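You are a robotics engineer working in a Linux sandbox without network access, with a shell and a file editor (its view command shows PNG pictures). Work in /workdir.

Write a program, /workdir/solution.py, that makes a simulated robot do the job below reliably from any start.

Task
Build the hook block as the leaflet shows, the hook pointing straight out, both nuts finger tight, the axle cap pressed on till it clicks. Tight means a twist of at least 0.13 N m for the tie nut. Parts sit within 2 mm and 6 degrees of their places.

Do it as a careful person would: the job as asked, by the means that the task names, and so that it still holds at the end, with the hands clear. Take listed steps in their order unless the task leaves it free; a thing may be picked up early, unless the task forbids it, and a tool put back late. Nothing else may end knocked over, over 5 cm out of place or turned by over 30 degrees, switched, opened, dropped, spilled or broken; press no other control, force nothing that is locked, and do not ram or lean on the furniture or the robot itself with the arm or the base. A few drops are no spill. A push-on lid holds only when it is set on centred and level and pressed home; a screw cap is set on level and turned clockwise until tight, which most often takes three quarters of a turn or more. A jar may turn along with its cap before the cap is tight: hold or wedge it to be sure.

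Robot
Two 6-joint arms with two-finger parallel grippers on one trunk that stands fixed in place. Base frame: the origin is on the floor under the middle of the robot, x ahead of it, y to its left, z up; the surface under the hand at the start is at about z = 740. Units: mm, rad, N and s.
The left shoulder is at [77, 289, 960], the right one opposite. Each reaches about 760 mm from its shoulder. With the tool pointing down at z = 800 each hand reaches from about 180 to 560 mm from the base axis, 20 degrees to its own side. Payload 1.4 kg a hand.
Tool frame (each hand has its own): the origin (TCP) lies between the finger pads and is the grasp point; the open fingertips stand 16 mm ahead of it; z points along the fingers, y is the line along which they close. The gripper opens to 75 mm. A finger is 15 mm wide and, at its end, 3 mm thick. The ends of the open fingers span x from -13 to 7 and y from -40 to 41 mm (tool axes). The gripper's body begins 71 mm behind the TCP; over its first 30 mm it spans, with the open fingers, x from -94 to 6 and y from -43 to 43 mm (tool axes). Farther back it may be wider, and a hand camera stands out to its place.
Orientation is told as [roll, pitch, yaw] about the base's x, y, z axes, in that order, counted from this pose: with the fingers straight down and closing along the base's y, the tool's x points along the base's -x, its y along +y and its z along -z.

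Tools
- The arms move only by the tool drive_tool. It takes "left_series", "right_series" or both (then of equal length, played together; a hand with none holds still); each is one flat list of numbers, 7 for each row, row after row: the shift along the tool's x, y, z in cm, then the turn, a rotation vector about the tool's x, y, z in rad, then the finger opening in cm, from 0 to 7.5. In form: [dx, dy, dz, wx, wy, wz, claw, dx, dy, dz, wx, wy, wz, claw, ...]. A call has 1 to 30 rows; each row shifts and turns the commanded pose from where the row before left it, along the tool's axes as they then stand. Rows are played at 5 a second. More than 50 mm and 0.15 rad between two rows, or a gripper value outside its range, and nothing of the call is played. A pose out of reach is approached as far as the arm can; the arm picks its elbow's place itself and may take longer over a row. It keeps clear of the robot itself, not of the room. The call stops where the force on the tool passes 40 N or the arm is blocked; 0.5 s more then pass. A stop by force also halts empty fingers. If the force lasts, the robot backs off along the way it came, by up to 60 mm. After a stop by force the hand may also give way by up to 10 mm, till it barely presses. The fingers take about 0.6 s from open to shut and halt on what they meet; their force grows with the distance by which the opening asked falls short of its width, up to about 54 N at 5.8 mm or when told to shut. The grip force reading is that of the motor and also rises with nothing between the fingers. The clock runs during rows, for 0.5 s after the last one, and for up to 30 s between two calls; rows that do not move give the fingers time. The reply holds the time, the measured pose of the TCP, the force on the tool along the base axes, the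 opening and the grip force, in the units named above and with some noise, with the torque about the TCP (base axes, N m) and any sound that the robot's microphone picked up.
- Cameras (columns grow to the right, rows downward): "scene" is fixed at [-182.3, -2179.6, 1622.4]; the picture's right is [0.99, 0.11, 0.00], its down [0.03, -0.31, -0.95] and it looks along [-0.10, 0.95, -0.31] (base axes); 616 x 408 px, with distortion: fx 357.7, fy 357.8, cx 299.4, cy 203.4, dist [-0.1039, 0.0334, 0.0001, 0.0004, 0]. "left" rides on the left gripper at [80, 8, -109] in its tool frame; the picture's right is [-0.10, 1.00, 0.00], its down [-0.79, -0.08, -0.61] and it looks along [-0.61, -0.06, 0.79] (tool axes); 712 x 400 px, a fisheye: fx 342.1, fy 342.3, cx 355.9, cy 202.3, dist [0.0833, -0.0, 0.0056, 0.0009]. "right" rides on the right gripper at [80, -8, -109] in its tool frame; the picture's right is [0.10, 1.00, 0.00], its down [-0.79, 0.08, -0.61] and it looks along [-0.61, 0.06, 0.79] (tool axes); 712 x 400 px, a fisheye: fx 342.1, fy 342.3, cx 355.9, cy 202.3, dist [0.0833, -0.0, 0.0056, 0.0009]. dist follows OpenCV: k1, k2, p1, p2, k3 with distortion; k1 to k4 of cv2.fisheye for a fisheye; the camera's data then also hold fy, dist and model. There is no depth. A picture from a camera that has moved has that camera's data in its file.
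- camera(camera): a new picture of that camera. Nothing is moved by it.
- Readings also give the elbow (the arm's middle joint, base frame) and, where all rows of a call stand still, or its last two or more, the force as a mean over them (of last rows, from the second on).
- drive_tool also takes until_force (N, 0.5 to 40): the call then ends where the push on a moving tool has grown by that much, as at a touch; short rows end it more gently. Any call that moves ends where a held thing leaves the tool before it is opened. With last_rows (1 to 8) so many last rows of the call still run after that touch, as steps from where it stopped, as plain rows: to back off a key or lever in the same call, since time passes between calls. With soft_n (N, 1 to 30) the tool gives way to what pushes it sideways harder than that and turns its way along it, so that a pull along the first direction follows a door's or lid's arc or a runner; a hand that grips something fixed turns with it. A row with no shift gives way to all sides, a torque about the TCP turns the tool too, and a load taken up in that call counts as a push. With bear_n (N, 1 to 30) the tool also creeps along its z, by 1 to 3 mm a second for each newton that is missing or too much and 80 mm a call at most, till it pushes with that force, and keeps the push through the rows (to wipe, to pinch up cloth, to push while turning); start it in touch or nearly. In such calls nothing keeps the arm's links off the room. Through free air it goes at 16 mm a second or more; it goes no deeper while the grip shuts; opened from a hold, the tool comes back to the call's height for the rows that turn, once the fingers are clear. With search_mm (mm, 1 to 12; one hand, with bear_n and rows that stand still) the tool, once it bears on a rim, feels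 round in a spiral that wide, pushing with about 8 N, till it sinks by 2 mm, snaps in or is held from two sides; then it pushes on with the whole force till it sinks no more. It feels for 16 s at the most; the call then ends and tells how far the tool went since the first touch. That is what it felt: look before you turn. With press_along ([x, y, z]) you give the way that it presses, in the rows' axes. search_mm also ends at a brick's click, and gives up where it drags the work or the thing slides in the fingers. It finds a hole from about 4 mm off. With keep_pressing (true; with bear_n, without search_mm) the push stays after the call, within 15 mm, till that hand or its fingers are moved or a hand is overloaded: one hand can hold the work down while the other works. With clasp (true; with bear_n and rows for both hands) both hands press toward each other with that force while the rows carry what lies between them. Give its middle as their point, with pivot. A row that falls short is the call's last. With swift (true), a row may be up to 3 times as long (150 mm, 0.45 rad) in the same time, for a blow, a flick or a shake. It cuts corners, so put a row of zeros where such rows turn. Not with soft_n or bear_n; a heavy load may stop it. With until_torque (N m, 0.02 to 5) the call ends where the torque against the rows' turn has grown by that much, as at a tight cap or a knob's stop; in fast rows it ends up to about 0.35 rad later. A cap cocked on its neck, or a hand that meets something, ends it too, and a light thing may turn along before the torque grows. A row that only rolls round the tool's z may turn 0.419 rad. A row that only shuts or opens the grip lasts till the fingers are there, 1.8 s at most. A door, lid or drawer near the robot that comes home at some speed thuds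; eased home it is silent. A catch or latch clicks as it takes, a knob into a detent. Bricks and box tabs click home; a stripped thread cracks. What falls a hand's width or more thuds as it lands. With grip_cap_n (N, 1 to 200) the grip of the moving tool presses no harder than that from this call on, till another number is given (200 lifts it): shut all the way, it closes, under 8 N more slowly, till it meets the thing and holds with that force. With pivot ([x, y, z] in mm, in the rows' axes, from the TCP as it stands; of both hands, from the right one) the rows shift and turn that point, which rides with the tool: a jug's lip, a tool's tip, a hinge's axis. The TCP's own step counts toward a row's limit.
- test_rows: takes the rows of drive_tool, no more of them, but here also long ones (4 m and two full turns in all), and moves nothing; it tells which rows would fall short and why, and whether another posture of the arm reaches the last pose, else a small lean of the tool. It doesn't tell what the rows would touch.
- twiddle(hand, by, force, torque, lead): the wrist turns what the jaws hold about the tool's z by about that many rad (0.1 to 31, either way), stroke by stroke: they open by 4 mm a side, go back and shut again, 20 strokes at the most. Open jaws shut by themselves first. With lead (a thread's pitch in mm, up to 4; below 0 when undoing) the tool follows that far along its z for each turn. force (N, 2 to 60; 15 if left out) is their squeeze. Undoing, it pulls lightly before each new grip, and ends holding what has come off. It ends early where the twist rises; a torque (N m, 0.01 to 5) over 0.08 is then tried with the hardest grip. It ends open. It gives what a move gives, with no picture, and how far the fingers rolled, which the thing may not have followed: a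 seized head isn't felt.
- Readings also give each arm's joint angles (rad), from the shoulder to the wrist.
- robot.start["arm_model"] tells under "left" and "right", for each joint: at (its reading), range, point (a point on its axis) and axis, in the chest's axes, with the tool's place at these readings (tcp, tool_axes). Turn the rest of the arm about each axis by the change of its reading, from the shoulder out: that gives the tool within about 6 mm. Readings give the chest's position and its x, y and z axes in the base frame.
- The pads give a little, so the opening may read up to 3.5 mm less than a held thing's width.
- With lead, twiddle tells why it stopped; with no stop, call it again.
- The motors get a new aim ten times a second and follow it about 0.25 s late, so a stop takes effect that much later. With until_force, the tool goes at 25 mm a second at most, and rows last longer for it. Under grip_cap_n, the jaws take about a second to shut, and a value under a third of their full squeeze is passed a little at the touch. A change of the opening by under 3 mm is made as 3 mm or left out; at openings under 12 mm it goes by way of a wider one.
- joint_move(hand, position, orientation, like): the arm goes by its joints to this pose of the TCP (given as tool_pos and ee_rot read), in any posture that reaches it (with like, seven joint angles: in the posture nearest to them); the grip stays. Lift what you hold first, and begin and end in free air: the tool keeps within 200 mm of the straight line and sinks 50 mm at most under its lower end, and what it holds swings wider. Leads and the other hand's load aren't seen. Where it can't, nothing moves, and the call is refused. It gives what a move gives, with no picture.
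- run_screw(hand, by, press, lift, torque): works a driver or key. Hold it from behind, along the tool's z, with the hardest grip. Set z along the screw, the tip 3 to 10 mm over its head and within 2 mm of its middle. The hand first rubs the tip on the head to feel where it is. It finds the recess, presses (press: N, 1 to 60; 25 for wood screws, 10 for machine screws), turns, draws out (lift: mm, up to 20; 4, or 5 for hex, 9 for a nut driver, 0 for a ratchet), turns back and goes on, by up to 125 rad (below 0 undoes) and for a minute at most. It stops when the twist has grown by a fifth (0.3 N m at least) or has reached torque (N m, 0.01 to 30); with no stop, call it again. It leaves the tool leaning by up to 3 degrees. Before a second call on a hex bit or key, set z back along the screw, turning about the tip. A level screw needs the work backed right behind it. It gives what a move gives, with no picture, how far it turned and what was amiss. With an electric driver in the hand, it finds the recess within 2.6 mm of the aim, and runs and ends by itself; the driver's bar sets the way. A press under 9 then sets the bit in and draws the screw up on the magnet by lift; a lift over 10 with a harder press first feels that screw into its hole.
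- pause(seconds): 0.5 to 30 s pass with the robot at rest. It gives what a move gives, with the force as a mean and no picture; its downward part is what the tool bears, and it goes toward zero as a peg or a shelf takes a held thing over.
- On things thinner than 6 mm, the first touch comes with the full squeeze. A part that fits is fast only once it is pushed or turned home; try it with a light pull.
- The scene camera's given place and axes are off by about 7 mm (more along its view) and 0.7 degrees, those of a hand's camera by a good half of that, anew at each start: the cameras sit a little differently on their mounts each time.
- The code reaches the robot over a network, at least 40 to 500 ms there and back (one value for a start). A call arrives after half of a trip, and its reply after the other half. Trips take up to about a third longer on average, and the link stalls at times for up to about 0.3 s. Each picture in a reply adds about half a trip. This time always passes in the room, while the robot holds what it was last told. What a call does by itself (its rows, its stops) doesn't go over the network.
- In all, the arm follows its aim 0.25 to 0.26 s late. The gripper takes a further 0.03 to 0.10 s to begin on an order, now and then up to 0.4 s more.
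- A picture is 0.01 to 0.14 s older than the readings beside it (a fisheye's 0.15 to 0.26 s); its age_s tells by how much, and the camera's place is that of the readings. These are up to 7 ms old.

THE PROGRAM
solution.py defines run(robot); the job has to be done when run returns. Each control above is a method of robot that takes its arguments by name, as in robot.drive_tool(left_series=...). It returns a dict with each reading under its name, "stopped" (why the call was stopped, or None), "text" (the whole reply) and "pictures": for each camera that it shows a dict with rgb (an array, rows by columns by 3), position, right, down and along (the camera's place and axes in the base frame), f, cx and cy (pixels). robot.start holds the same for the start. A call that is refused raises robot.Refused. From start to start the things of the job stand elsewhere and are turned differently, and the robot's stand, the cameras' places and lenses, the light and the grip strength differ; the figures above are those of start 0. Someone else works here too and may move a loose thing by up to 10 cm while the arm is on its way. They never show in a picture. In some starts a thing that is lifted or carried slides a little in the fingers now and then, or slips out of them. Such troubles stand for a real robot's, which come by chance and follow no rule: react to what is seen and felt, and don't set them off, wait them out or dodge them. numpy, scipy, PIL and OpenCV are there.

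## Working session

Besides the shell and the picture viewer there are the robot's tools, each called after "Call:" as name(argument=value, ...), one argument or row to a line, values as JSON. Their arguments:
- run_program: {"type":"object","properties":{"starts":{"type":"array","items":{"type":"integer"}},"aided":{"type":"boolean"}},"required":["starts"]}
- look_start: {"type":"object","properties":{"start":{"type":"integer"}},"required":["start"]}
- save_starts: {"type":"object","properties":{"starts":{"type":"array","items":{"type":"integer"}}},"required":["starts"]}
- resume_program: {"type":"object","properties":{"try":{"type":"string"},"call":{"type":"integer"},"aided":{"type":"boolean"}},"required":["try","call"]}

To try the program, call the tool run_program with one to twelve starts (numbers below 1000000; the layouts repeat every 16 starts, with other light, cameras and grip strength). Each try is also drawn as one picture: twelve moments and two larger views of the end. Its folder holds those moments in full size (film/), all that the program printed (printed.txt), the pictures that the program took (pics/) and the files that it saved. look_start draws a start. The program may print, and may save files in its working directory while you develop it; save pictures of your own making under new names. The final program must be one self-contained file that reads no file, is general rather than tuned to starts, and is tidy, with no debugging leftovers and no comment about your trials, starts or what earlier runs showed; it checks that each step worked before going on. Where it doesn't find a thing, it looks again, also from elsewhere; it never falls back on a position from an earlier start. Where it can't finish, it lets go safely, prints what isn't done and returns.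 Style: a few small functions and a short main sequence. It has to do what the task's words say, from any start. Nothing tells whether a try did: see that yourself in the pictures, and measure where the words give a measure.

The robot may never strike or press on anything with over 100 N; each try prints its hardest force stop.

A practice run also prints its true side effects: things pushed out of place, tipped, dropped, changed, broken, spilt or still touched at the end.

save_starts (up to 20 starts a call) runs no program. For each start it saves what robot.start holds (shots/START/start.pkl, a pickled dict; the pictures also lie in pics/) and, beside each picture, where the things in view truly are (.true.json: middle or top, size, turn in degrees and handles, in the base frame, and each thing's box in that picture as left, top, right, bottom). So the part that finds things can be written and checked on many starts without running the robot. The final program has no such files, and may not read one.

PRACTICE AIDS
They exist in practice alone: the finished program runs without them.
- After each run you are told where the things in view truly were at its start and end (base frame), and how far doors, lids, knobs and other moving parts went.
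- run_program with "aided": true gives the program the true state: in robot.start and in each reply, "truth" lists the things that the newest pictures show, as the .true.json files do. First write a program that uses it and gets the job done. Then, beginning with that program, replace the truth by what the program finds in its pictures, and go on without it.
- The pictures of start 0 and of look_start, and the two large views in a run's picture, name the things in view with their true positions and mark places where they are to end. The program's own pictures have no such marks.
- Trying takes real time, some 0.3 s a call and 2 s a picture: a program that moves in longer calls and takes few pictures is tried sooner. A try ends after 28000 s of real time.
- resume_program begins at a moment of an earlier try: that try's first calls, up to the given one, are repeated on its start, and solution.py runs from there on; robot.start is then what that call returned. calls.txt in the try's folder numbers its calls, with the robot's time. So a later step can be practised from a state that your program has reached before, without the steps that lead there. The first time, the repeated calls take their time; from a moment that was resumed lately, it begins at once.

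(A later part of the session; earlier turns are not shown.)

```bash
cd /workdir; cat src/f_*.py src/g_*.py
```

```text
# ---------------------------------------------------------------- parts
# A part's frame has its origin at the lowest point of its axis, as it sits in the block.

HOOK = np.array([(0, -25, 6), (0, -32, 6), (-1.4, -42, 6), (-7.7, -51.5, 6.2), (-14.6, -59.6, 6.7), (-18.6, -68.1, 7.1),
                 (-18.6, -75.8, 7.3), (-15.1, -83.4, 7.3), (-8.7, -88.8, 6.9), (-.2, -90.8, 6.6), (8.6, -88.6, 6.3),
                 (15.4, -82.7, 5.9), (18.4, -74.1, 4.8), (18.1, -63.8, 3.6)])
CHEEK_HOLES = (HOOK_HOLE, 7.05), (STUDS[0], 6.5), (AXLE, 8.5), (STUDS[1], 6.5)


def ring_outline(eye, radius, bore, height, cue):
    top, bottom = (circle(0, 0, z, radius, cue, int(20 + 1.2 * radius)) for z in (height - .5, .5))
    near = facing(top, eye)
    top[near, 6:] = ANY
    hole = circle(0, 0, height - .3, bore, DARK if cue == ANY else ANY, 28)
    side = [top[near], bottom[near], flanks(0, 0, 1, height - 1, radius, eye, cue)]
    return np.vstack(side + [top[~near], hole[:28 * bool(bore)]] * int(eye[2] - height > .12 * norm(eye)))


def washer_outline(eye):
    """From afar a washer is told by its blue; close by, where the hand shades it, by any edge."""
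    close = norm(eye) < 162
    rim, hole = circle(0, 0, 2.8, 19, (0, 0, not close), 48), circle(0, 0, 2.8, 8.45, (0, 0, close - 1), 24)
    near, far = facing(rim, eye), ~facing(hole, eye)
    if close:
        return np.vstack([rim, hole, lowered(rim[near], 2.6), lowered(hole[far], 2.6)])
    return np.vstack([rim[~near], hole[~far], lowered(rim[near], .8), lowered(hole[far], 1.3)])


def sheave_outline(eye):
    top, bottom = (circle(0, 0, z, 41.8, DARK, 72) for z in (15.5, .5))
    top[facing(top, eye), 6:] = ANY
    return np.vstack([top, bottom[facing(bottom, eye)], circle(0, 0, 15.7, 12.5, ANY, 32)])


def nut_outline(eye):
    corners = circle(0, 0, 11.5, 10.9, count=6)[:, :3]
    top = np.vstack([line(a, b, ANY, 2) for a, b in zip(corners, np.roll(corners, -1, 0))])
    if norm(eye) < 162:
        return np.vstack([top, lowered(top[facing(top, eye)], 11), circle(0, 0, 11.7, 6.3, ANY, 24)])
    return np.vstack([top, circle(0, 0, 11.7, 6.3, DARK, 24)])


def crosshead_outline(eye):
    middle, half = np.array([0, 0, 28]), np.array([15.55, 21.4, 19.9])
    normals = np.vstack([np.eye(3), -np.eye(3)])
    lit = normals @ (eye - middle) > abs(normals) @ half
    parts = []
    for first, second in itertools.combinations(range(6), 2):
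        centre, along = middle + (normals[first] + normals[second]) * half, np.cross(*normals[[first, second]]) * half
        if along.any() and (lit[first] or lit[second]):
            parts.append(line(centre - along * .9, centre + along * .9))
    parts += [circle(0, 0, z, 6.85, LIGHT, 24) for z, seen in ((54.7, lit[2]), (1.3, lit[5])) if seen]
    hook = np.vstack([np.linspace(a, b, 3, False) for a, b in zip(HOOK, HOOK[1:])])
    spine = np.c_[hook[:, :2], np.full(len(hook), 28)]
    along = unit(np.gradient(spine, axis=0))
    aside = unit(np.cross(along, eye - spine)) * hook[:, 2:]
    return np.vstack(parts + [edge_points(spine + side * aside, side * along, (.3, -1.5, 0)) for side in (1, -1)])


def cheek_outline(eye):
    return np.vstack([slab(27, 94, 13, 7.5, 1, (.6, 0, -1), eye),
                      *(circle(0, y, 7.6, radius, DARK, 24) for y, radius in CHEEK_HOLES)])


def ring(radius, z):
    return circle(0, 0, z, radius, count=12)[:, :3]


def grip(z, tilt=0., x=0., y=0., yaw=0.):
    """The tool's pose on a part, with the lowest spot of the fingertips at this place."""
    lowest = -1.4 + 5.4 * np.clip(tilt / .3, -1, 1)
    return hand_pose(x, y, z, yaw, tilt) @ pose((-lowest, 0, -TIP))


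def end_grip(roll, yaw):
    """A grip on the two end faces of the crosshead, rolled about the hook's shank."""
    return pose((0, 0, 28), (0, roll, 0)) @ grip(8, yaw=yaw)


def either_end(height):
    return np.concatenate([ROUND, ROUND @ pose((0, 0, height), (np.pi, 0, 0))])


def lying(height, turn=(0, 0, 0), anchor=(0, 0, 0)):
    """How a part lies: turned so, with a point of it at this height."""
    return pose((0, 0, height), turn) @ pose(-np.array(anchor))


TILTS = (0, .2, .4, .6, .75, .92, -.25, -.5)
ACROSS = np.pi / 2, -np.pi / 2
ROUND = np.array([spin(k * np.pi / 12) for k in range(24)])


@dataclasses.dataclass
class Look:
    """How a part shows on the table."""
    spot: tuple  # the colour and the bounds on the half width of its patch, and the point in the middle of that
    marks: list  # colours, with the points that show them
    ways: list = (np.eye(4),)  # the ways it lies, before a turn about the upright
    odds: float = 1.


def other_than(colour):
    return lambda *tint: ~colour(*tint)


def on_its_side(colour, radius, height):
    """The look of a cylinder that has fallen over."""
    along = np.linspace((0, 0, 3), (0, 0, height - 3), 8)
    around = along + (0, radius + 7, 0), along - (0, radius + 7, 0), np.array([(0, 0, -13), (0, 0, height + 13)])
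    marks = [(colour, along)] * 2 + [(other_than(colour), points) for points in around]
    return Look((colour, 4, 20, (0, 0, height / 2)), marks, [lying(radius, (0, np.pi / 2, 0))], .75)


@dataclasses.dataclass(eq=False)
class Kind:
    """A kind of part."""
    name: str
    count: int
    bodies: list      # its solids
    outline: object
    looks: list       # its usual look, and that after a fall if it differs
    grips: dict       # for each of the fingers' openings on it, the tool's poses
    force: float
    alike: np.ndarray  # the turns that leave it the same
    wobble: float = .004  # by how much it may lean otherwise than its ways
    sway: float = .01     # by how much it may swing in the fingers
    play: float = .3      # by how much it may creep sideways in them
    spare: float = 14.    # how much wider than the part the fingers open
    holds: np.ndarray = None  # the poses, relative to its own, at which it can be taken
    stands: int = 1       # in how many of its ways it may be set down

    def __post_init__(self):
        self.widths = [width for width, grips in self.grips.items() for _ in grips]
        self.grips = np.concatenate(list(self.grips.values()))
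        self.holds = self.alike if self.holds is None else self.holds
        self.top = self.bodies[0][0][2, 3] + self.bodies[0][4]

    def solids(self, T):
        return [(T @ body[0], *body[1:]) for body in self.bodies]

    def look(self, T):
        return self.looks[-1 if abs(T[2, 2]) < .5 else 0]

    def doubt(self):
        """How far a first guess at its pose may be off."""
        return spread(self.wobble, .2, 6, .3 + 15 * self.wobble)


WASHER = Kind('washer', 3, [post(0, 0, 0, 19, 3)], washer_outline,
              [Look((white, 11, 26, (0, 0, 3)),
                    [(white, ring(11.5, 3)), (white, ring(16.5, 3)), (other_than(white), ring(24, 3))],
                    [lying(0), lying(16), lying(5, (.25, 0, 0)), lying(10, (.55, 0, 0))])],
              {38: [grip(z, tilt) for z in (0, -4) for tilt in TILTS]}, 50, ROUND, .15, .05)
BUSH = Kind('bush', 2, [post(0, 0, 0, 12, 16)], functools.partial(ring_outline, radius=11.8, bore=8.45, height=16, cue=ANY),
            [Look((bronze, 7, 22, (0, 0, 8)), [(bronze, ring(10, 16)), (bronze, ring(9, 7))]), on_its_side(bronze, 12, 16)],
            {24: [grip(0, tilt) for tilt in (*TILTS, -.65)]}, 40, ROUND, holds=either_end(16))
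SHEAVE = Kind('sheave', 2, [post(0, 0, 0, 42, 16)], sheave_outline,
              [Look((grey, 35, 56, (0, 0, 12)), [(grey, ring(37, 16)), (grey, ring(24, 16))])],
              {32.5: [grip(9, tilt, -4 * np.clip(tilt / .3, -1, 1), y) for y in (25, -25) for tilt in (0, .2, .4, .55, -.2)]},
              60, ROUND, sway=.08, play=4, spare=9)
SPACER = Kind('spacer', 2, [post(0, 0, 0, 10, 42)], functools.partial(ring_outline, radius=9.9, bore=6.4, height=42, cue=ANY),
              [Look((grey, 6, 19, (0, 0, 42)), [(grey, ring(8.3, 42)), (dark, ring(2, 42))]), on_its_side(grey, 10, 42)],
              {20: [grip(22, tilt) for tilt in (*TILTS, -.65)]}, 40, ROUND, holds=either_end(42))
CROSSHEAD = Kind('crosshead', 1, [(pose((0, 0, 7.5)), 16, 22, 1, 41), post(0, 0, 0, 7, 56),
                                  (pose((0, -36, 22)), 6, 15, 1, 12), post(0, -73, 21, 25, 14)], crosshead_outline,
                 [Look((scarlet, 13, 36, (0, -68, 28)),
                       [(scarlet, np.c_[HOOK[4:, :2], [28] * 10]), *((dark, ring(12, z) * (1, 1.4, 1)) for z in (17, 39))],
                       [lying(height, Rotation.from_euler('yx', (roll, dip)).as_matrix(), (0, 0, 28)) for height, roll, dip
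                        in ((28.6, 0, .25), (18, 1.57, -.15), (18, -1.57, -.15), (36.5, 0, 0), (28.6, np.pi, .25))])],
                 {32: [grip(26, tilt, y=y, yaw=yaw) for yaw, y in zip(ACROSS, (-16, -11)) for tilt in (0, .2, .4, .6, -.25)],
                  44: [end_grip(side * roll, yaw) for yaw in (0, np.pi) for side in (1, -1) for roll in (.8, 1.57, 2.35)]},
                 60, ROUND[:1], .15, .2, 1.2, stands=3)
CHEEK = Kind('drilled cheek', 1, [(pose(), 27, 94, 12, 8)], cheek_outline,
             [Look((yellow, 18, 40, (0, 0, 8)),
                   [(yellow, rectangle(20, 84, 8, 8, ANY, 20)[:, :3]), (dark, np.array([(0, y, 8) for y, _ in CHEEK_HOLES]))],
                   [lying(0), lying(16)])],
             {54: [grip(0, tilt, yaw=yaw) for yaw in ACROSS for tilt in (0, .2, .4, .6, .75)]}, 60, ROUND[:1], sway=.05, spare=20,
             holds=np.array([pose((0, 0, -18 * abs(roll)), (0, roll, 0)) for roll in (0, .15, -.15, .3, -.3)]))
NUT = Kind('nut', 2, [post(0, 0, 0, 11, 12)], nut_outline, [Look((grey, 6, 17, (0, 0, 12)), [(grey, ring(8, 12))])],
           {19: [grip(0, tilt) for tilt in TILTS]}, 25, ROUND[::4])
CAP = Kind('axle cap', 1, [post(0, 0, 0, 13, 13)], functools.partial(ring_outline, radius=12.8, bore=0, height=12.5, cue=DARK),
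           [Look((charcoal, 8, 21, (0, 0, 12)), [(charcoal, ring(9, 13)), (charcoal, ring(3, 13))])],
           {26: [grip(0, tilt) for tilt in TILTS]}, 25, ROUND)
HOOK_END = dataclasses.replace(CROSSHEAD, grips={49: [grip(20, tilt, -1.3, -73, yaw) for yaw in ACROSS for tilt in TILTS]})
KINDS = WASHER, BUSH, SHEAVE, SPACER, CROSSHEAD, CHEEK, NUT, CAP


@dataclasses.dataclass(eq=False)
class Part:
    """A part that has been seen: where it is, how well it matched and in which view."""
    kind: Kind
    T: np.ndarray
    score: float = 0.
    view: View = None

    def solids(self):
        return self.kind.solids(self.T)

    def middle(self):
        return carry(self.T, self.kind.look(self.T).spot[3])

    def same_as(self, other):
        return self.kind is other.kind and norm(self.middle() - other.middle()) < .6 * self.kind.widths[0] + 4


# ---------------------------------------------------------------- finding things

def colour_match(view, kind, poses, solids=()):
    """For each pose, the share of the kind's marks in sight that show their colour."""
    hits, count, look = 0, 0, kind.look(poses[0])
    for colour, points in look.marks:
        points = points @ poses[:, :3, :3].swapaxes(1, 2) + poses[:, None, :3, 3]
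        seen = view.shows(points.reshape(-1, 3), solids).reshape(len(poses), -1)
        hits += (colour(*view.sample(view.tint, view.project(points)).transpose(2, 0, 1)) * seen).mean(1)
        count += seen.mean(1)
    return look.odds * hits / (count + .05 * len(look.marks))


def match(view, kind, guess, doubt, solids=(), search=5):
    """A part of this kind fitted to a view."""
    T, edges, _ = view.fit(kind.outline, guess, doubt, solids, search)
    return Part(kind, T, edges * colour_match(view, kind, T[None], solids)[0], view)


def sightings(view, kind, look, solids):
    """What in a view might be a part of this kind with this look."""
    colour, least, most, middle = look.spot
    for pixel in view.spots(colour, least, most):
        tries = []
        for way in look.ways:
            poses = ROUND[:24 // len(kind.alike) if way[2, 2] == 1 else 24] @ way
            centres = poses[:, :3, :3] @ middle + poses[:, :3, 3]
            place = view.on_level(pixel, centres[0, 2])
            poses[:, :3, 3] += place - centres
            shares = colour_match(view, kind, poses)
            if shares.max() > .4 and view.shows(place[None], solids)[0]:
                tries += [match(view, kind, poses[k], kind.doubt(), solids) for k in np.argsort(-shares)[:2]]
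        yield from sorted(tries, key=lambda part: -part.score)[:2]


def agreed(part, views, solids):
    """A sighting refined in the views that have it nearest. Its score is how well the best three match."""
    views = [view for view in views if view.shows(part.middle()[None], solids)[0]]
    T, doubt, scores = part.T, part.kind.doubt(), []
    for view in sorted(views, key=lambda view: (view is not part.view, norm(view.T[:3, 3] - part.middle())))[:5]:
        wider = doubt + spread(.01, .01, (norm(view.T[:3, 3] - part.middle()) / 220) ** 2, 1)
        fitted, edges, told = view.fit(part.kind.outline, T, wider, solids, 6)
        scores.append(edges * colour_match(view, part.kind, fitted[None], solids)[0])
        if scores[-1] > .3:
            step, doubt = fuse(doubt, wider, gap(T, fitted), told)
            T = nudged(T, step)
    best = sorted(scores)[-3:]
    return Part(part.kind, T, sum(best) / (len(best) + .2), part.view)


def find_parts(views, solids, kinds=KINDS):
    """The parts that the views show, the surest first."""
    seen = [part for view in views for kind in kinds for look in kind.looks
            for part in sightings(view, kind, look, solids) if part.score > .3]
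    tried = []
    for part in sorted(seen, key=lambda part: -part.score):
        if sum(other.same_as(part) for other in tried) < 3:
            tried.append(agreed(part, views, solids))
    found = []
    for part in sorted(tried, key=lambda part: -part.score):
        thick = [solid for other in found if WASHER not in (other.kind, part.kind) for solid in other.solids()]
        if part.score > .33 and not any(map(part.same_as, found)) and part.view.shows(part.middle()[None], thick)[0]:
            found.append(part)
    return found


def gone(part, views, solids):
    """Whether the views show a part's place, and none of them shows the part there."""
    points = carry(part.T, np.vstack([points for _, points in part.kind.look(part.T).marks]))
    scores = [match(view, part.kind, part.T, part.kind.doubt(), solids).score for view in views
              if norm(view.T[:3, 3] - part.middle()) < 400 and view.shows(points, solids).mean() > .7]
    return bool(scores) and max(scores) < .25


def ground_share(views, colour):
    """For each cell of the ground, the share of the views that show it in this colour."""
    free = np.array([view.sample(view.free, view.ground) for view in views])
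    hits = np.array([colour(*view.sample(view.tint, view.ground).transpose(2, 0, 1)) for view in views])
    return (hits * free).sum(0) / (free.sum(0) + .1)


def patches(cells, least):
    """The connected patches among some cells that are more than so wide, as points."""
    cells = cv2.morphologyEx(np.uint8(cells), cv2.MORPH_OPEN, np.ones((least // CELL,) * 2, np.uint8))
    count, labels = cv2.connectedComponents(cells)
    return [GROUND[labels == k] for k in range(1, count)]


def find_table(views):
    """For each cell of the ground, how far it is from the table's edge."""
    top = np.zeros(GROUND.shape[:2], np.uint8)
    cells = (max(patches(ground_share(views, bare) > .6, 12), key=len) - GROUND[0, 0])[:, 1::-1] / CELL
    cv2.fillConvexPoly(top[1:, 1:], cv2.convexHull(np.int32(cells) - 1), 1)
    return CELL * cv2.distanceTransform(top, cv2.DIST_L2, 5)


def find_leaflet(views):
    """The standing leaflet as a solid, found from the line on which its front meets the table."""
    for points in patches((ground_share(views, grey) > .5) & (ground_share(views, white) > .3), 12):
        ys = np.unique(points[:, 1])
        foot = np.array([(points[points[:, 1] == y, 0].min(), y) for y in ys])
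        dx, dy, x, y = cv2.fitLine(np.float32(foot), cv2.DIST_L1, 0, .01, .01)[:, 0]
        ends = ys[abs(foot[:, 0] - x - (ys - y) * dx / dy) < 10]
        if len(ends) * CELL > 250:
            front = pose((x + (ends.mean() - y) * dx / dy, ends.mean(), 0)) @ spin(-np.arctan(dx / dy))
            return [(front @ pose(turn=(0, .35, 0)) @ pose((60, 0, 0)), 60, max(np.ptp(ends) / 2, 210), 0, 282)]
    return []


def find_rests(views, solids):
    """The low rests on the table as solids."""
    cells = (ground_share(views, charcoal) > .3) & (ground_share(views, bare) < .15)
    for solid in solids:
        cells &= distance_to(solid, GROUND) > 3
    boxes = [long_axis(points) for points in patches(cells, 14)]
    return [(pose((*middle, 0)) @ spin(heading), width / 2, length / 2, 2, 16)
            for middle, heading, length, width in boxes if 55 < length < 240 and 25 < width < 90]
```

```bash
cd /workdir; cat src/h_*.py src/i_*.py
```

```text
# ---------------------------------------------------------------- planning

TABLE = (pose((0, 0, -52)), 2000, 2000, 0, 50)
HOVER = 55.0
RELAY = 6.0
WRIST, CAMERA = (-44, 0, -200, 1), (80, 0, -109, 1)


@functools.cache
def hand_points(openings):
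    """Points on the underside of the hand, with the fingers at these openings."""
    slices = finger_slices()
    layers = [a + (b - a) * share for a, b in zip(slices, slices[1:]) for share in (0, .25, .5, .75)]
    finger = np.vstack([np.linspace(layer[k], layer[k + 2], int((layer[2, 0] - layer[0, 0]) / 10) + 2)
                        for layer in layers for k in (0, 1)])
    body = itertools.product(range(-94, 7, 10), range(-45, 46, 10), [-55])
    back = [(x, y, z) for x, z in ((-94, -100), (-130, -130), (-130, -200)) for y in (-45, 0, 45)]
    camera = [(x, y, z) for x, z in ((60, -92), (73, -94), (86, -98), (94, -112), (102, -126), (102, -145))
              for y in range(-26, 27, 13)]
    return np.vstack([(finger + (0, opening / 2, 0)) * (1, side, 1) for opening in openings for side in (1, -1)]
                     + [*body, *back, *camera])


def crowding(tools, openings, solids):
    """A cost for how near the hand is to the solids at each tool pose; endless where it would hit one."""
    cost = np.zeros(len(tools))
    for solid in solids:
        near = distance_to(solid, tools[:, :3, 3]) < 150
        points = hand_points(openings) @ tools[near, :3, :3].swapaxes(1, 2) + tools[near, None, :3, 3] + (0, 0, 3)
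        room = distance_to(solid, points).min(1)
        cost[near] += np.where(room < 1.5, np.inf, 2 * np.exp(-room / 4))
    return cost


def strain(arm, tools):
    """A cost for how awkward each tool pose, and one above it, is for the arm; endless out of reach."""
    poses = np.array([tools, raised(tools, 35)])
    q, reached = arm.solve(poses)
    spare = np.minimum(q - arm.range[:, 0], arm.range[:, 1] - q)
    cost = (np.exp(-spare / .1).sum(-1) + np.exp((.9 - q[..., 2]) / .2) + np.exp((q[..., 2] - 2.6) / .08)).mean(0)
    for point, nearest in (WRIST, 265), (CAMERA, 178):
        cost += np.exp((nearest - (inv(arm.base) @ tools @ point)[:, 0]) / 15)
    cost += sum(10 * np.exp(-norm(q[0] - bad, axis=1) / .4) for bad in arm.failed)
    reached = reached.all(0)
    for frames in *(inv(arm.base) @ poses[:, reached]), *arm.chain(q[:, reached])[0]:
        cost[reached] += crowding(frames, (OPEN,), [BEAM])
    return np.where(reached, cost + 5 * (1 + tools[:, 2, 2]) + 5 * abs(tools[:, 2, 1]), np.inf)


def rate(arm, kind, poses, solids, held=False):
    """The cost of holding a part at each of these poses with each of its grips, or as it is held now."""
    grips, widths = (inv(arm.held)[None], [arm.span]) if held else (kind.grips, kind.widths)
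    tools = poses.reshape(-1, 1, 4, 4) @ grips
    near = norm(tools[..., :3, 3] - carry(arm.base, arm.points[1]), axis=2) < 800
    cost = np.where(near & (tools[..., 2, 2] < -.4), 0., np.inf)
    if np.isfinite(cost).any():
        cost[cost == 0] = strain(arm, tools[cost == 0])
    for k, width in enumerate(widths):
        possible = np.isfinite(cost[:, k])
        if possible.any():
            cost[possible, k] += crowding(tools[possible, k], (width - 2, width + kind.spare), [TABLE, *solids])
    return cost.reshape(poses.shape[:-2] + (-1,))


@dataclasses.dataclass
class Seat:
    """A part's place in the block, and the height at which it enters its shaft or hole."""
    kind: Kind
    y: float
    z: float
    mouth: float

    def pose(self):
        return pose((0, self.y, self.z))

    def holds(self, part):
        """Whether a part sits as deep and as level as it should; nuts and the cap are only set on."""
        slack = 3 if self.kind in (NUT, CAP) else 1
        return part.T[2, 3] < self.z + 1.7 * slack and norm(part.T[:2, 2]) < .06 * slack

    def releases(self):
        """The poses at which the part can be let go, and a cost for how far it then slides."""
        heights = np.unique(np.maximum(self.mouth - np.array([7, 15, 28, 42, 70]), self.z))
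        poses = np.concatenate([raised(self.pose(), z - self.z) @ self.kind.alike for z in heights])
        return poses, (poses[:, 2, 3] - self.z) / 25


@dataclasses.dataclass
class Move:
    """An arm takes a part, with its tool at part.T @ reach, and carries it by a grip to a goal."""
    cost: float
    arm: Arm
    part: Part
    reach: np.ndarray
    grip: int
    goal: np.ndarray
    seats: bool


def free_places(bench, kind, middle):
    """Poses in which a part can be set down on the table, the nearest to a point first, each with its like poses."""
    grid = np.mgrid[-160:180:40, -340:350:40, 0:1].reshape(3, -1).T
    grid = grid[norm(grid[:, :2] - middle[:2], axis=1).argsort()]
    turns = np.concatenate([ROUND[:24 // len(kind.alike):2] @ way for way in kind.looks[0].ways[:kind.stands]])
    poses = (np.array([pose(place) for place in grid])[:, None] @ turns).reshape(-1, 4, 4)
    points = np.vstack([carry(T, rectangle(x, y, 0, z, ANY, 12)[:, :3]) for T, x, y, _, top in kind.bodies for z in (0, top)])
    points = (points @ poses[:, :3, :3].swapaxes(1, 2) + poses[:, None, :3, 3]) * (1, 1, 0)
    room = np.min([distance_to(solid, points + (0, 0, solid[0][2, 3])).min(1) for solid in bench.solids()], axis=0)
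    inland = View.sample(bench.inland, (points - GROUND[0, 0])[..., 1::-1] / CELL).min(1)
    return poses[(room > 12) & (inland > 20)][:18 * len(turns), None] @ kind.alike


def relays(bench, kind, puts):
    """Free places, and for each arm the cost of setting a part down there with each grip and going on from there."""
    places = free_places(bench, kind, carry(bench.arms[0].base, (380, 0, 0)))
    rates = {arm: rate(arm, kind, places, bench.solids()) for arm in bench.arms}
    carrying = {arm: puts[arm].min(0) for arm in bench.arms}
    for _ in range(3):
        onward = RELAY + np.min([(rates[arm].min(1) + carrying[arm]).min(1) for arm in bench.arms], axis=0)
        costs = {arm: (rates[arm] + onward[:, None, None]).reshape(-1, len(kind.grips)) for arm in bench.arms}
        carrying = {arm: np.minimum(carrying[arm], costs[arm].min(0)) for arm in bench.arms}
    return places.reshape(-1, 4, 4), costs


def plan(bench, seat):
    """The best next move towards filling a seat: straight there, or to a free place for a better grip."""
    kind, (goals, slides) = seat.kind, seat.releases()
    puts = {arm: rate(arm, kind, goals, bench.solids(kind)) + slides[:, None] for arm in bench.arms}
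    askew = abs(kind.holds[:, 2:3, 2]) < .999
    takes = {(arm, part): rate(arm, kind, part.T @ kind.holds, bench.solids(part)) + bench.awkward(arm, part) + askew
             for arm in bench.arms for part in bench.loose if part.kind is kind}

    def moves(goals, costs, seats):
        for (arm, part), take in takes.items():
            take = np.where(askew & seats, np.inf, take)
            total = take.min(0) + costs[arm]
            goal, grip = np.unravel_index(total.argmin(), total.shape)
            reach = kind.holds[take[:, grip].argmin()] @ kind.grips[grip]
            yield Move(total.min(), arm, part, reach, grip, goals[goal], seats)

    best = min(moves(goals, puts, True), key=lambda move: move.cost)
    if best.cost > RELAY + 2 + min(take.min() for take in takes.values()):
        best = min(best, *moves(*relays(bench, kind, puts), False), key=lambda move: move.cost)
    if not np.isfinite(best.cost):
        raise Trouble(f'the {kind.name} is out of reach')
    return best


def handiest(bench, costs_for, name):
    """Makes way for the arm with the least of some costs. Returns it and the index of that cost."""
    costs = {arm: costs_for(arm) + .3 * (arm is not bench.busy) for arm in bench.arms}
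    arm = min(costs, key=lambda arm: costs[arm].min())
    if not np.isfinite(costs[arm].min()):
        raise Trouble(f'{name} is out of reach')
    return bench.use(arm), costs[arm].argmin()


def best_goal(bench, arm, goals, costs=0):
    """The goal that is the easiest to reach, as the part now lies in the fingers."""
    costs = costs + rate(arm, arm.kind, goals, bench.solids(), held=True)[:, 0]
    if not np.isfinite(costs.min()):
        raise Trouble(f'the {arm.kind.name} lies badly in the fingers')
    return goals[costs.argmin()]
# ---------------------------------------------------------------- the bench

class Bench:
    """The two arms and what is known of the things on the table."""

    def __init__(self, robot):
        self.arms = [Arm(robot, 'right'), Arm(robot, 'left')]
        self.busy = self.arms[1]
        self.fixtures, self.built, self.loose, self.inland = [], [], [], None

    def survey(self):
        views = [view for arm in self.arms for view in calibrate(self.use(arm))]
        self.fixtures, self.inland = find_leaflet(views), find_table(views)
        self.notice(views)
        self.fixtures += find_rests(views, self.solids())
        self.fixtures += [(raised(part.T, -part.T[2, 3]), 16, 75, 2, 13) for part in self.loose
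                          if part.kind is CHEEK and part.T[2, 3] > 8]

    def use(self, arm):
        """Moves the other arm out of the way."""
        if self.busy is not arm:
            self.busy.park()
            self.busy = arm
        return arm

    def block(self, without=None):
        return JIG_SOLIDS + [solid for part in self.built if part is not without for solid in part.solids()]

    def solids(self, without=None):
        """Everything on the table, but for a part or a kind of parts."""
        others = [part for part in self.loose if without not in (part, part.kind)]
        return self.block(without) + self.fixtures + [solid for part in others for solid in part.solids()]

    def awkward(self, arm, part):
        """A cost for taking this part now: washers that lie on things go first, then parts close to the block."""
        raised_washers = [other for other in self.loose if other.kind is WASHER and other.T[2, 3] > 3]
        if part.kind is WASHER:
            cost = 5 * (len(raised_washers) > 0) * (part not in raised_washers)
        else:
            cost = sum(20 * (distance_to(part.solids()[0], other.T[:3, 3]) < 19) for other in raised_washers)
        return cost + .3 * (arm is not self.busy) + min(3, norm(part.T[:2, 3] - (60, AXLE)) / 50)

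    def notice(self, views, kinds=KINDS):
        """Brings the list of loose parts up to date with some views."""
        solids = self.block() + self.fixtures[:1]
        placed = [Part(CHEEK, pose((0, 0, 8))), *self.built]
        found = [part for part in find_parts(views, solids, kinds) if not any(map(part.same_as, placed))]
        kept = [part for part in self.loose if not any(map(part.same_as, found)) and not gone(part, views, solids)]
        ranked = sorted(found + kept, key=lambda part: -part.score)
        left = {kind: kind.count - sum(part.kind is kind for part in self.built) for kind in KINDS}
        self.loose = [part for kind in KINDS for part in [part for part in ranked if part.kind is kind][:left[kind]]]

    def missing(self, kind):
        return kind.count - sum(part.kind is kind for part in self.built + self.loose)

    def search(self, kind):
        """Looks over the table, from ever new places, until all parts of this kind are known, or at least one."""
        for lift, yaw in (0, 0), (-60, .9), (-60, -.9):
            for arm in sorted(self.arms, key=lambda arm: arm is not self.busy):
                if not self.missing(kind):
                    return
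                self.notice([self.use(arm).look() for _ in tour(self.use(arm), lift, yaw)])
            if any(part.kind is kind for part in self.loose):
                return
        raise Trouble(f'no {kind.name} was found')
```

```bash
cd /workdir; cat src/j_*.py src/k_*.py src/y_*.py src/z_*.py
```

```text
# ---------------------------------------------------------------- handling

def locate(bench, arm, part, search):
    """Corrects a part's pose from a close look. Returns whether it is seen there."""
    doubt = spread(max(.015, part.kind.wobble / 2), .1, 5, 2.5)
    seen = match(arm.look(), part.kind, part.T, doubt, bench.solids(), search)
    if seen.score > .25:
        part.T = seen.T
    return seen.score > .25


def reach_for(bench, arm, move):
    """Brings the open fingers round a part. Returns whether they stand on what it lies on."""
    arm.opening = OPEN
    arm.travel(raised(move.part.T @ move.reach, HOVER))
    if not locate(bench, arm, move.part, 16):
        raise Trouble(f'the {move.part.kind.name} is no longer in its place')
    arm.go(raised(move.part.T @ move.reach, 26), 2)
    locate(bench, arm, move.part, 6)
    arm.opening, tool = arm.span + move.part.kind.spare, move.part.T @ move.reach
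    arm.go(raised(tool, 22))
    below = carry(raised(tool, -5), [(x, side * (arm.span / 2 + 2), TIP) for x in (-6, 4) for side in (1, -1)])
    standing = min(distance_to(solid, below).min() for solid in [TABLE, *bench.solids()]) < 0
    arm.drive([arm.as_read(raised(tool, 3 * standing))], 6)
    if standing:
        arm.press(3)
    return standing


def take(bench, move):
    """Grips a part, measures how it lies in the fingers and lifts it."""
    arm, part, kind = bench.use(move.arm), move.part, move.part.kind
    arm.span, arm.grip = kind.widths[move.grip], kind.grips[move.grip]
    bench.loose.remove(part)
    standing = reach_for(bench, arm, move)
    tool = part.T @ move.reach
    if norm(gap(arm.tool(), tool)[3:]) < 8:
        arm.jaws(0, kind.force)
    arm.kind = kind
    if not arm.holds():
        let_go(arm)
        raise Trouble(f'the fingers missed the {kind.name}')
    offset = gap(arm.tool(), tool)[3:]
    flush = standing and abs(offset[2]) < 4 and abs(part.T[2, 2]) > .98
    guess = arm.tool() @ pose(offset * (1, 1, not flush) @ tool[:3, :3] * (1, 0, 1)) @ inv(arm.grip)
    T, arm.match, _ = arm.look().fit(kind.outline, guess, spread(.025, .04, 2.2, .35 if flush else 1.3), search=10)
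    arm.held = arm.taken = inv(arm.tool()) @ (T if arm.match > .25 else guess)
    arm.lift(30)


def watch(bench, arm):
    """Looks at the jig and at the held part, which may have sunk or swung in the fingers. Returns whether it is seen."""
    if not arm.holds():
        raise Trouble(f'the {arm.kind.name} left the fingers')
    view, outline, sway = arm.look(), arm.kind.outline, arm.kind.sway
    arm.learn(view, arm.q, bench.block() + arm.kind.solids(arm.load()))
    tool, pads = view.T @ inv(arm.mount), pose((0, 0, TIP - 4))
    lever = np.eye(6)
    lever[3:, :3] = np.cross(np.eye(3), (tool @ arm.taken - tool @ pads)[:3, 3]).T
    firm = lever @ spread(sway, .04, .15 + 5 * sway, .6) @ lever.T
    loose = lever @ spread(sway, .04, arm.kind.play, 3) @ lever.T
    T, seen, _ = view.fit(outline, tool @ arm.taken, firm, start=tool @ arm.held)
    swings = [pads @ pose(turn=k * sway * axis) @ inv(pads) for axis in np.eye(3)[:2] for k in range(-4, 5)]
    slid, better, _ = max((view.fit(outline, tool @ swing @ arm.taken, loose, search=22) for swing in swings),
                          key=lambda fit: fit[1])
    if better > max(.3, seen + (.08 if seen < .8 * arm.match else .2)):
        T, seen, arm.taken = slid, better, inv(tool) @ slid
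    if seen > max(.2, .45 * arm.match):
        arm.held = inv(tool) @ T
        return True
    return False


def align(bench, arm, goal):
    """Brings the held part to a pose. Raises Trouble if it has swung far in the fingers."""
    for tries in range(8):
        watch(bench, arm)
        if norm(rotvec(arm.grip @ arm.held)) > .19:
            raise Trouble(f'the {arm.kind.name} lies badly in the fingers')
        miss = gap(arm.load(), goal)
        if norm(miss[3:5]) < .45 + .15 * tries and abs(miss[5]) < 2.5 and norm(miss[:3]) < .02 + .004 * tries:
            return
        arm.go(goal @ inv(arm.held), .4)


def let_go(arm):
    arm.jaws(arm.span + arm.kind.spare)
    arm.kind = None
    arm.rise()


def set_down(bench, arm, wish=None):
    """Puts the held part down on a free place, the one wished for or else the easiest. The table sets it straight."""
    arm.held = inv(arm.grip)
    places = free_places(bench, arm.kind, arm.load()[:3, 3]).reshape(-1, 4, 4) if wish is None else wish[None]
    place = raised(best_goal(bench, arm, raised(places, 6)), -6)
    arm.travel(raised(place, 45) @ arm.grip)
    arm.drive([arm.as_read(raised(place, 6) @ arm.grip)], 8)
    arm.press(3)
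    bench.loose.append(Part(arm.kind, place, .5))
    let_go(arm)


def enter(bench, arm, seat):
    """Lowers the held part onto its shaft or into its hole. Returns whether it is in."""
    for radius, depth in (.7, arm.load()[2, 3] - seat.mouth + 3), (1.3, 0):
        arm.stir(radius, depth)
        arm.shift((0, 0, -4 if depth else -2), 2)
        seen, T = watch(bench, arm), arm.load()
        if not seen or T[2, 2] < .96 or norm(T[:2, 3] - (0, seat.y)) > 5:
            return False
        if T[2, 3] < seat.mouth - 4.6:
            return True
    arm.gauge(seat.mouth - .2)
    return False


def sound(bench, arm, seat):
    """Stands the held part beside its hole for a moment, to learn just how it lies in the fingers."""
    spot = pose((0, seat.y - 16, seat.mouth))
    arm.travel(raised(spot, 20) @ inv(arm.held))
    watch(bench, arm)
    arm.go(raised(spot, 6) @ inv(arm.held), 1.5)
    arm.press(3, 12)
    watch(bench, arm)
    arm.gauge(seat.mouth)
    arm.lift(30)


def insert(bench, arm, seat):
    """Takes the held part to its seat, lowers it as far as the fingers can follow and lets go.

    Distances along the camera's line of sight are the least sure, so further tries aim a little off along it.
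    """
    if seat.kind is CROSSHEAD:
        sound(bench, arm, seat)
    for bias in 0, -.7, .9, -1.6:
        goal = best_goal(bench, arm, *seat.releases())
        ahead = unit((goal @ inv(arm.held))[:3, 0] * (1, 1, 0))
        entry = pose(bias * ahead) @ raised(goal, seat.mouth - goal[2, 3])
        arm.travel(raised(entry, 20) @ inv(arm.held))
        align(bench, arm, raised(entry, 3.5))
        if enter(bench, arm, seat):
            arm.shift((0, 0, min(0, goal[2, 3] - arm.load()[2, 3])), 5, until_force=15)
            if goal[2, 3] < seat.z + 1:
                arm.press(3)
            return let_go(arm)
        arm.rise()
    raise Trouble(f'the {seat.kind.name} did not go on')


def recover(bench):
    """After trouble, sets down what the hand still holds. Returns whether the hand has lost a part."""
    arm = bench.busy
    arm.rise()
    if arm.holds():
        try:
            set_down(bench, arm)
        except Trouble:
            if arm.holds():
                raise
    lost, arm.kind = arm.kind is not None, None
    return lost


# ---------------------------------------------------------------- checking a seat

LEANS = [np.eye(4)] + [pose(turn=lean * T[:3, 0]) for T in ROUND[::3] for lean in (.14, .28)]


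def on_shaft(view, seat, solids):
    """The part on a seat's shaft, at the height and with the lean that fit best."""
    kind, leaning = seat.kind, seat.kind in (WASHER, SHEAVE, CHEEK)
    turns = LEANS if leaning else {NUT: ROUND[:4], CROSSHEAD: ROUND[range(-6, 7)]}.get(kind, ROUND[:1])
    heights = np.arange(0, seat.mouth - seat.z + 2, 3.6)
    poses = np.array([raised(seat.pose(), z) @ turn for z in heights for turn in turns])
    likely = colour_match(view, kind, poses, solids) - poses[:, 2, 3] / 500 + (poses[:, 2, 3] < seat.z + 12)
    doubt = spread(.06 if leaning else .01, .15, 1 if kind is SHEAVE else .25, 3)
    tries = [match(view, kind, poses[k], doubt, solids, 0) for k in np.argsort(-likely)[:4 * len(turns) + 24]]
    return max(tries, key=lambda part: part.score + .06 * seat.holds(part))


def inspect(bench, seat):
    """Looks at a seat, from other sides too if need be. Returns the part there, home or not, or else None."""
    arm = bench.busy
    arm.opening = OPEN
    for yaw in 0, .8, -.8:
        arm.travel(arm.drawn_in(hand_pose(0, seat.y, 140, yaw, .15) @ pose((15, 0, 0)))[0])
        view = arm.look()
        arm.learn(view, arm.q, bench.block() + seat.kind.solids(seat.pose()))
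        part = on_shaft(view, seat, bench.block())
        if part.score > .27:
            return part
    return None


def touch(bench, part, seat, opening):
    """Sets the fingertips, opened so far along its lean, on the top of a part in the block. Returns the arm."""
    lean, top = part.T[:3, 2] * (1, 1, 0), part.T[2, 3] + part.kind.top
    grips = np.array([grip(top + 4 + norm(lean) * opening / 2, tilt) for tilt in TILTS])
    tools = (pose((0, seat.y, 0)) @ ROUND[:, None] @ grips).reshape(-1, 4, 4)
    others = [solid for solid in bench.solids(part) if solid[0][2, 3] + solid[4] > top + 4]
    room = crowding(raised(tools, -12), (opening,), others) + 25 * norm(np.cross(tools[:, :3, 1], lean), axis=1)
    arm, best = handiest(bench, lambda arm: strain(arm, tools) + room, f'the top of the {part.kind.name}')
    tool, arm.opening = tools[best], opening
    arm.travel(raised(tool, max(20, STUD_TOP + TIP + 8 - tool[2, 3])))
    arm.learn(arm.look(), arm.q, bench.block() + part.solids())
    arm.go(tool, 1)
    arm.press(4, 12)
    return arm


def settle(bench, seat):
    """Checks that a part is on its seat, and pushes it home if it sticks. Returns it, or None if it is not there."""
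    for force in 20, 26, 32, 32, None:
        part = inspect(bench, seat)
        if part is None or seat.holds(part):
            return part
        if force:
            arm = touch(bench, part, seat, min(44, 1.6 * part.kind.bodies[0][1]))
            arm.press(force / 2, 10)
            arm.press(force, 10)
            arm.rise()
    raise Trouble(f'the {seat.kind.name} sticks above its seat')
# ---------------------------------------------------------------- nuts and cap

PITCH = 1.75
TWIST = .25


def plan_stroke(bench, nut):
    """The arm, the tool's first pose on the nut and the angle of the best clockwise stroke."""
    options = []
    for arm in bench.arms:
        costs = rate(arm, NUT, nut.T @ ROUND[::2], bench.solids(nut)) + (arm is not bench.busy)
        for flats in 1, 2, 3:
            worst = np.max([np.roll(costs, k, 0) for k in range(2 * flats + 1)], axis=0)[::2]
            flat, grip = np.unravel_index(worst.argmin(), worst.shape)
            reach = raised(NUT.alike[flat] @ NUT.grips[grip], 2.5)
            options.append((worst.min() - 3 * np.log(flats), arm, reach, flats * np.pi / 3))
    cost, *stroke = min(options, key=lambda option: option[0])
    if not np.isfinite(cost):
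        raise Trouble('a nut is out of reach')
    return stroke


def straddle(bench, arm, nut, reach, lead):
    """Opens the fingers, sets them round a nut and corrects its pose. Returns how far they fell short at first."""
    arm.opening, goal = 36, arm.as_read(nut.T @ reach)
    if norm(gap(arm.reading, goal)[3:]) > 20:
        arm.travel(raised(nut.T @ reach, 20))
        arm.go(nut.T @ reach, 1)
    else:
        halfway = nut.T @ spin((arm.solve(nut.T @ reach)[0] - arm.q)[5] / 2) @ reach
        arm.drive([arm.reading, arm.as_read(halfway), nudged(goal, lead)], 85, swift=True)
    short, view = gap(arm.reading, goal), arm.look()
    arm.learn(view, arm.q, bench.block())
    T, edges, _ = view.fit(NUT.outline, nut.T, spread(.02, .15, .7, 1), search=4)
    if edges > .25:
        nut.T = nudged(nut.T, gap(nut.T, T) * (0, 0, 1, 0, 0, 1))
    if norm(gap(arm.tool(), nut.T @ reach) * (15, 15, 15, 1, 1, .6)) > 1.8:
        arm.go(nut.T @ reach, 1.2)
    return short


def twist(arm, nut, angle, pace):
    """Grips the nut and turns it clockwise till it resists. Returns by how much it turned."""
    axis, first, arm.opening = nut.T[:3, 3], arm.tool(), 0
    way = arm.as_read(np.array([pose(axis - (0, 0, PITCH * turn / (2 * np.pi))) @ spin(-turn) @ pose(-axis) @ first
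                                for turn in np.linspace(0, angle, int(angle / pace) + 2)]))
    arm.drive(pose((arm.reading - way[0])[:3, 3]) @ way, 120, 1, swift=pace > .15, until_torque=TWIST, grip_cap_n=32)
    turned = -rotvec(arm.tool() @ inv(first) @ spin(angle / 2))[2] + angle / 2
    nut.T = raised(nut.T, -PITCH * turned / (2 * np.pi)) @ spin(-turned)
    return turned


def tighten(bench, nut):
    """Runs a nut down its stud, stroke by stroke, till it sits on the cheek and withstands two fresh strokes."""
    lead, stalls = np.zeros(6), 0
    for _ in range(70):
        arm, reach, angle = plan_stroke(bench, nut)
        lead = (.9 * lead + .6 * straddle(bench, bench.use(arm), nut, reach, lead)).clip(-3, 3)
        left = nut.T[2, 3] - BLOCK_TOP
        if left > 8.5:
            arm.jaws(0, 32)
            arm.press(3)
        turned = twist(arm, nut, angle, .25 if left > 2.2 else .1)
        if arm.width < 15:
            raise Trouble('a nut is no longer on its stud')
        stalls = stalls + 1 if arm.reply['stopped'] and turned < .35 and left < 1.8 else 0
        if stalls == 2:
            arm.jaws(36)
            return arm.rise()
    raise Trouble('a nut did not get tight')


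def snap_on(bench, cap, seat):
    """Presses on the cap with shut fingers, ever harder, till it clicks."""
    arm = touch(bench, cap, seat, 0)
    for force in 8, 14, 20, 26, 32:
        arm.press(force, 10)
        if any(hand.clicked for hand in bench.arms):
            return arm.rise()
    raise Trouble('the axle cap did not click')


def straighten(bench, seat):
    """Checks that the hook points straight out, and swings it there if it does not."""
    bench.built = [part for part in bench.built if part.kind is not CROSSHEAD]
    for _ in range(4):
        hook = inspect(bench, seat)
        if hook is None:
            break
        if abs(rotvec(hook.T)[2]) < .055:
            return
        way = np.array([seat.pose() @ spin(yaw) for yaw in np.linspace(rotvec(hook.T)[2], 0, 8)])
        arm, grip = handiest(bench, lambda arm: rate(arm, HOOK_END, way, bench.solids()).max(0), 'the hook')
        tools, arm.opening = way @ HOOK_END.grips[grip], OPEN
        arm.travel(raised(tools[0], 30))
        arm.go(tools[0], 1)
        arm.jaws(0, 15)
        arm.drive(arm.as_read(tools[1:]), 10)
        arm.jaws(OPEN)
        arm.rise()
    raise Trouble('the hook was not seen to point straight out')


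# ---------------------------------------------------------------- the job

SEATS = [Seat(WASHER, AXLE, 16, AXLE_TOP), Seat(BUSH, AXLE, 19, AXLE_TOP), Seat(SHEAVE, AXLE, 19, AXLE_TOP),
         Seat(WASHER, AXLE, 35, AXLE_TOP), Seat(BUSH, AXLE, 38, AXLE_TOP), Seat(SHEAVE, AXLE, 38, AXLE_TOP),
         Seat(WASHER, AXLE, 54, AXLE_TOP), *(Seat(SPACER, y, 16, STUD_TOP) for y in STUDS),
         Seat(CROSSHEAD, HOOK_HOLE, 8.5, CHEEK_TOP), Seat(CHEEK, 0, 58, STUD_TOP),
         *(Seat(NUT, y, 76, STUD_TOP) for y in STUDS), Seat(CAP, AXLE, 67.5, AXLE_TOP)]


def fetch(bench, seat):
    """Takes a part to its seat, or a step nearer. Returns whether it may now be there."""
    move = plan(bench, seat)
    try:
        take(bench, move)
        if move.seats:
            insert(bench, move.arm, seat)
        else:
            set_down(bench, move.arm, move.goal)
        return move.seats
    except Trouble:
        move.arm.failed.append(move.arm.q)
        return recover(bench)


def fill(bench, seat):
    """Fetches parts for a seat till one is seen to sit there. Returns it."""
    for _ in range(12):
        bench.search(seat.kind)
        part = fetch(bench, seat) and settle(bench, seat)
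        if part:
            return part
    raise Trouble(f'the {seat.kind.name} could not be put in its place')


def build(bench, seat):
    """One step of the leaflet."""
    for arm in bench.arms:
        arm.failed, arm.clicked = [], False
    part = fill(bench, seat)
    part.T = seat.pose() @ spin(rotvec(part.T)[2])
    bench.built.append(part)
    if seat.kind is NUT:
        tighten(bench, part)
    if seat.kind is CAP:
        snap_on(bench, part, seat)


def withdraw(bench):
    """Sets down what the hand may still hold, and takes the hand clear of the work."""
    arm = bench.busy
    if arm.kind is None:
        arm.jaws(max(arm.opening, arm.width + 14) if arm.width < 60 else OPEN)
    with contextlib.suppress(Trouble):
        recover(bench)
    if arm.holds():
        for _ in range(3):
            arm.press(3, 30)
        let_go(arm)
    with contextlib.suppress(Trouble):
        arm.park()


def run(robot):
    bench, left = Bench(robot), list(SEATS)
    try:
        bench.survey()
        while left:
            build(bench, left[0])
            left.pop(0)
        straighten(bench, next(seat for seat in SEATS if seat.kind is CROSSHEAD))
        print('The hook block is built.')
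    except (Trouble, robot.Refused) as trouble:
        print(f'Stopped: {trouble}. Not done:', ', '.join([seat.kind.name for seat in left] + ['hook straight out']))
    withdraw(bench)
```

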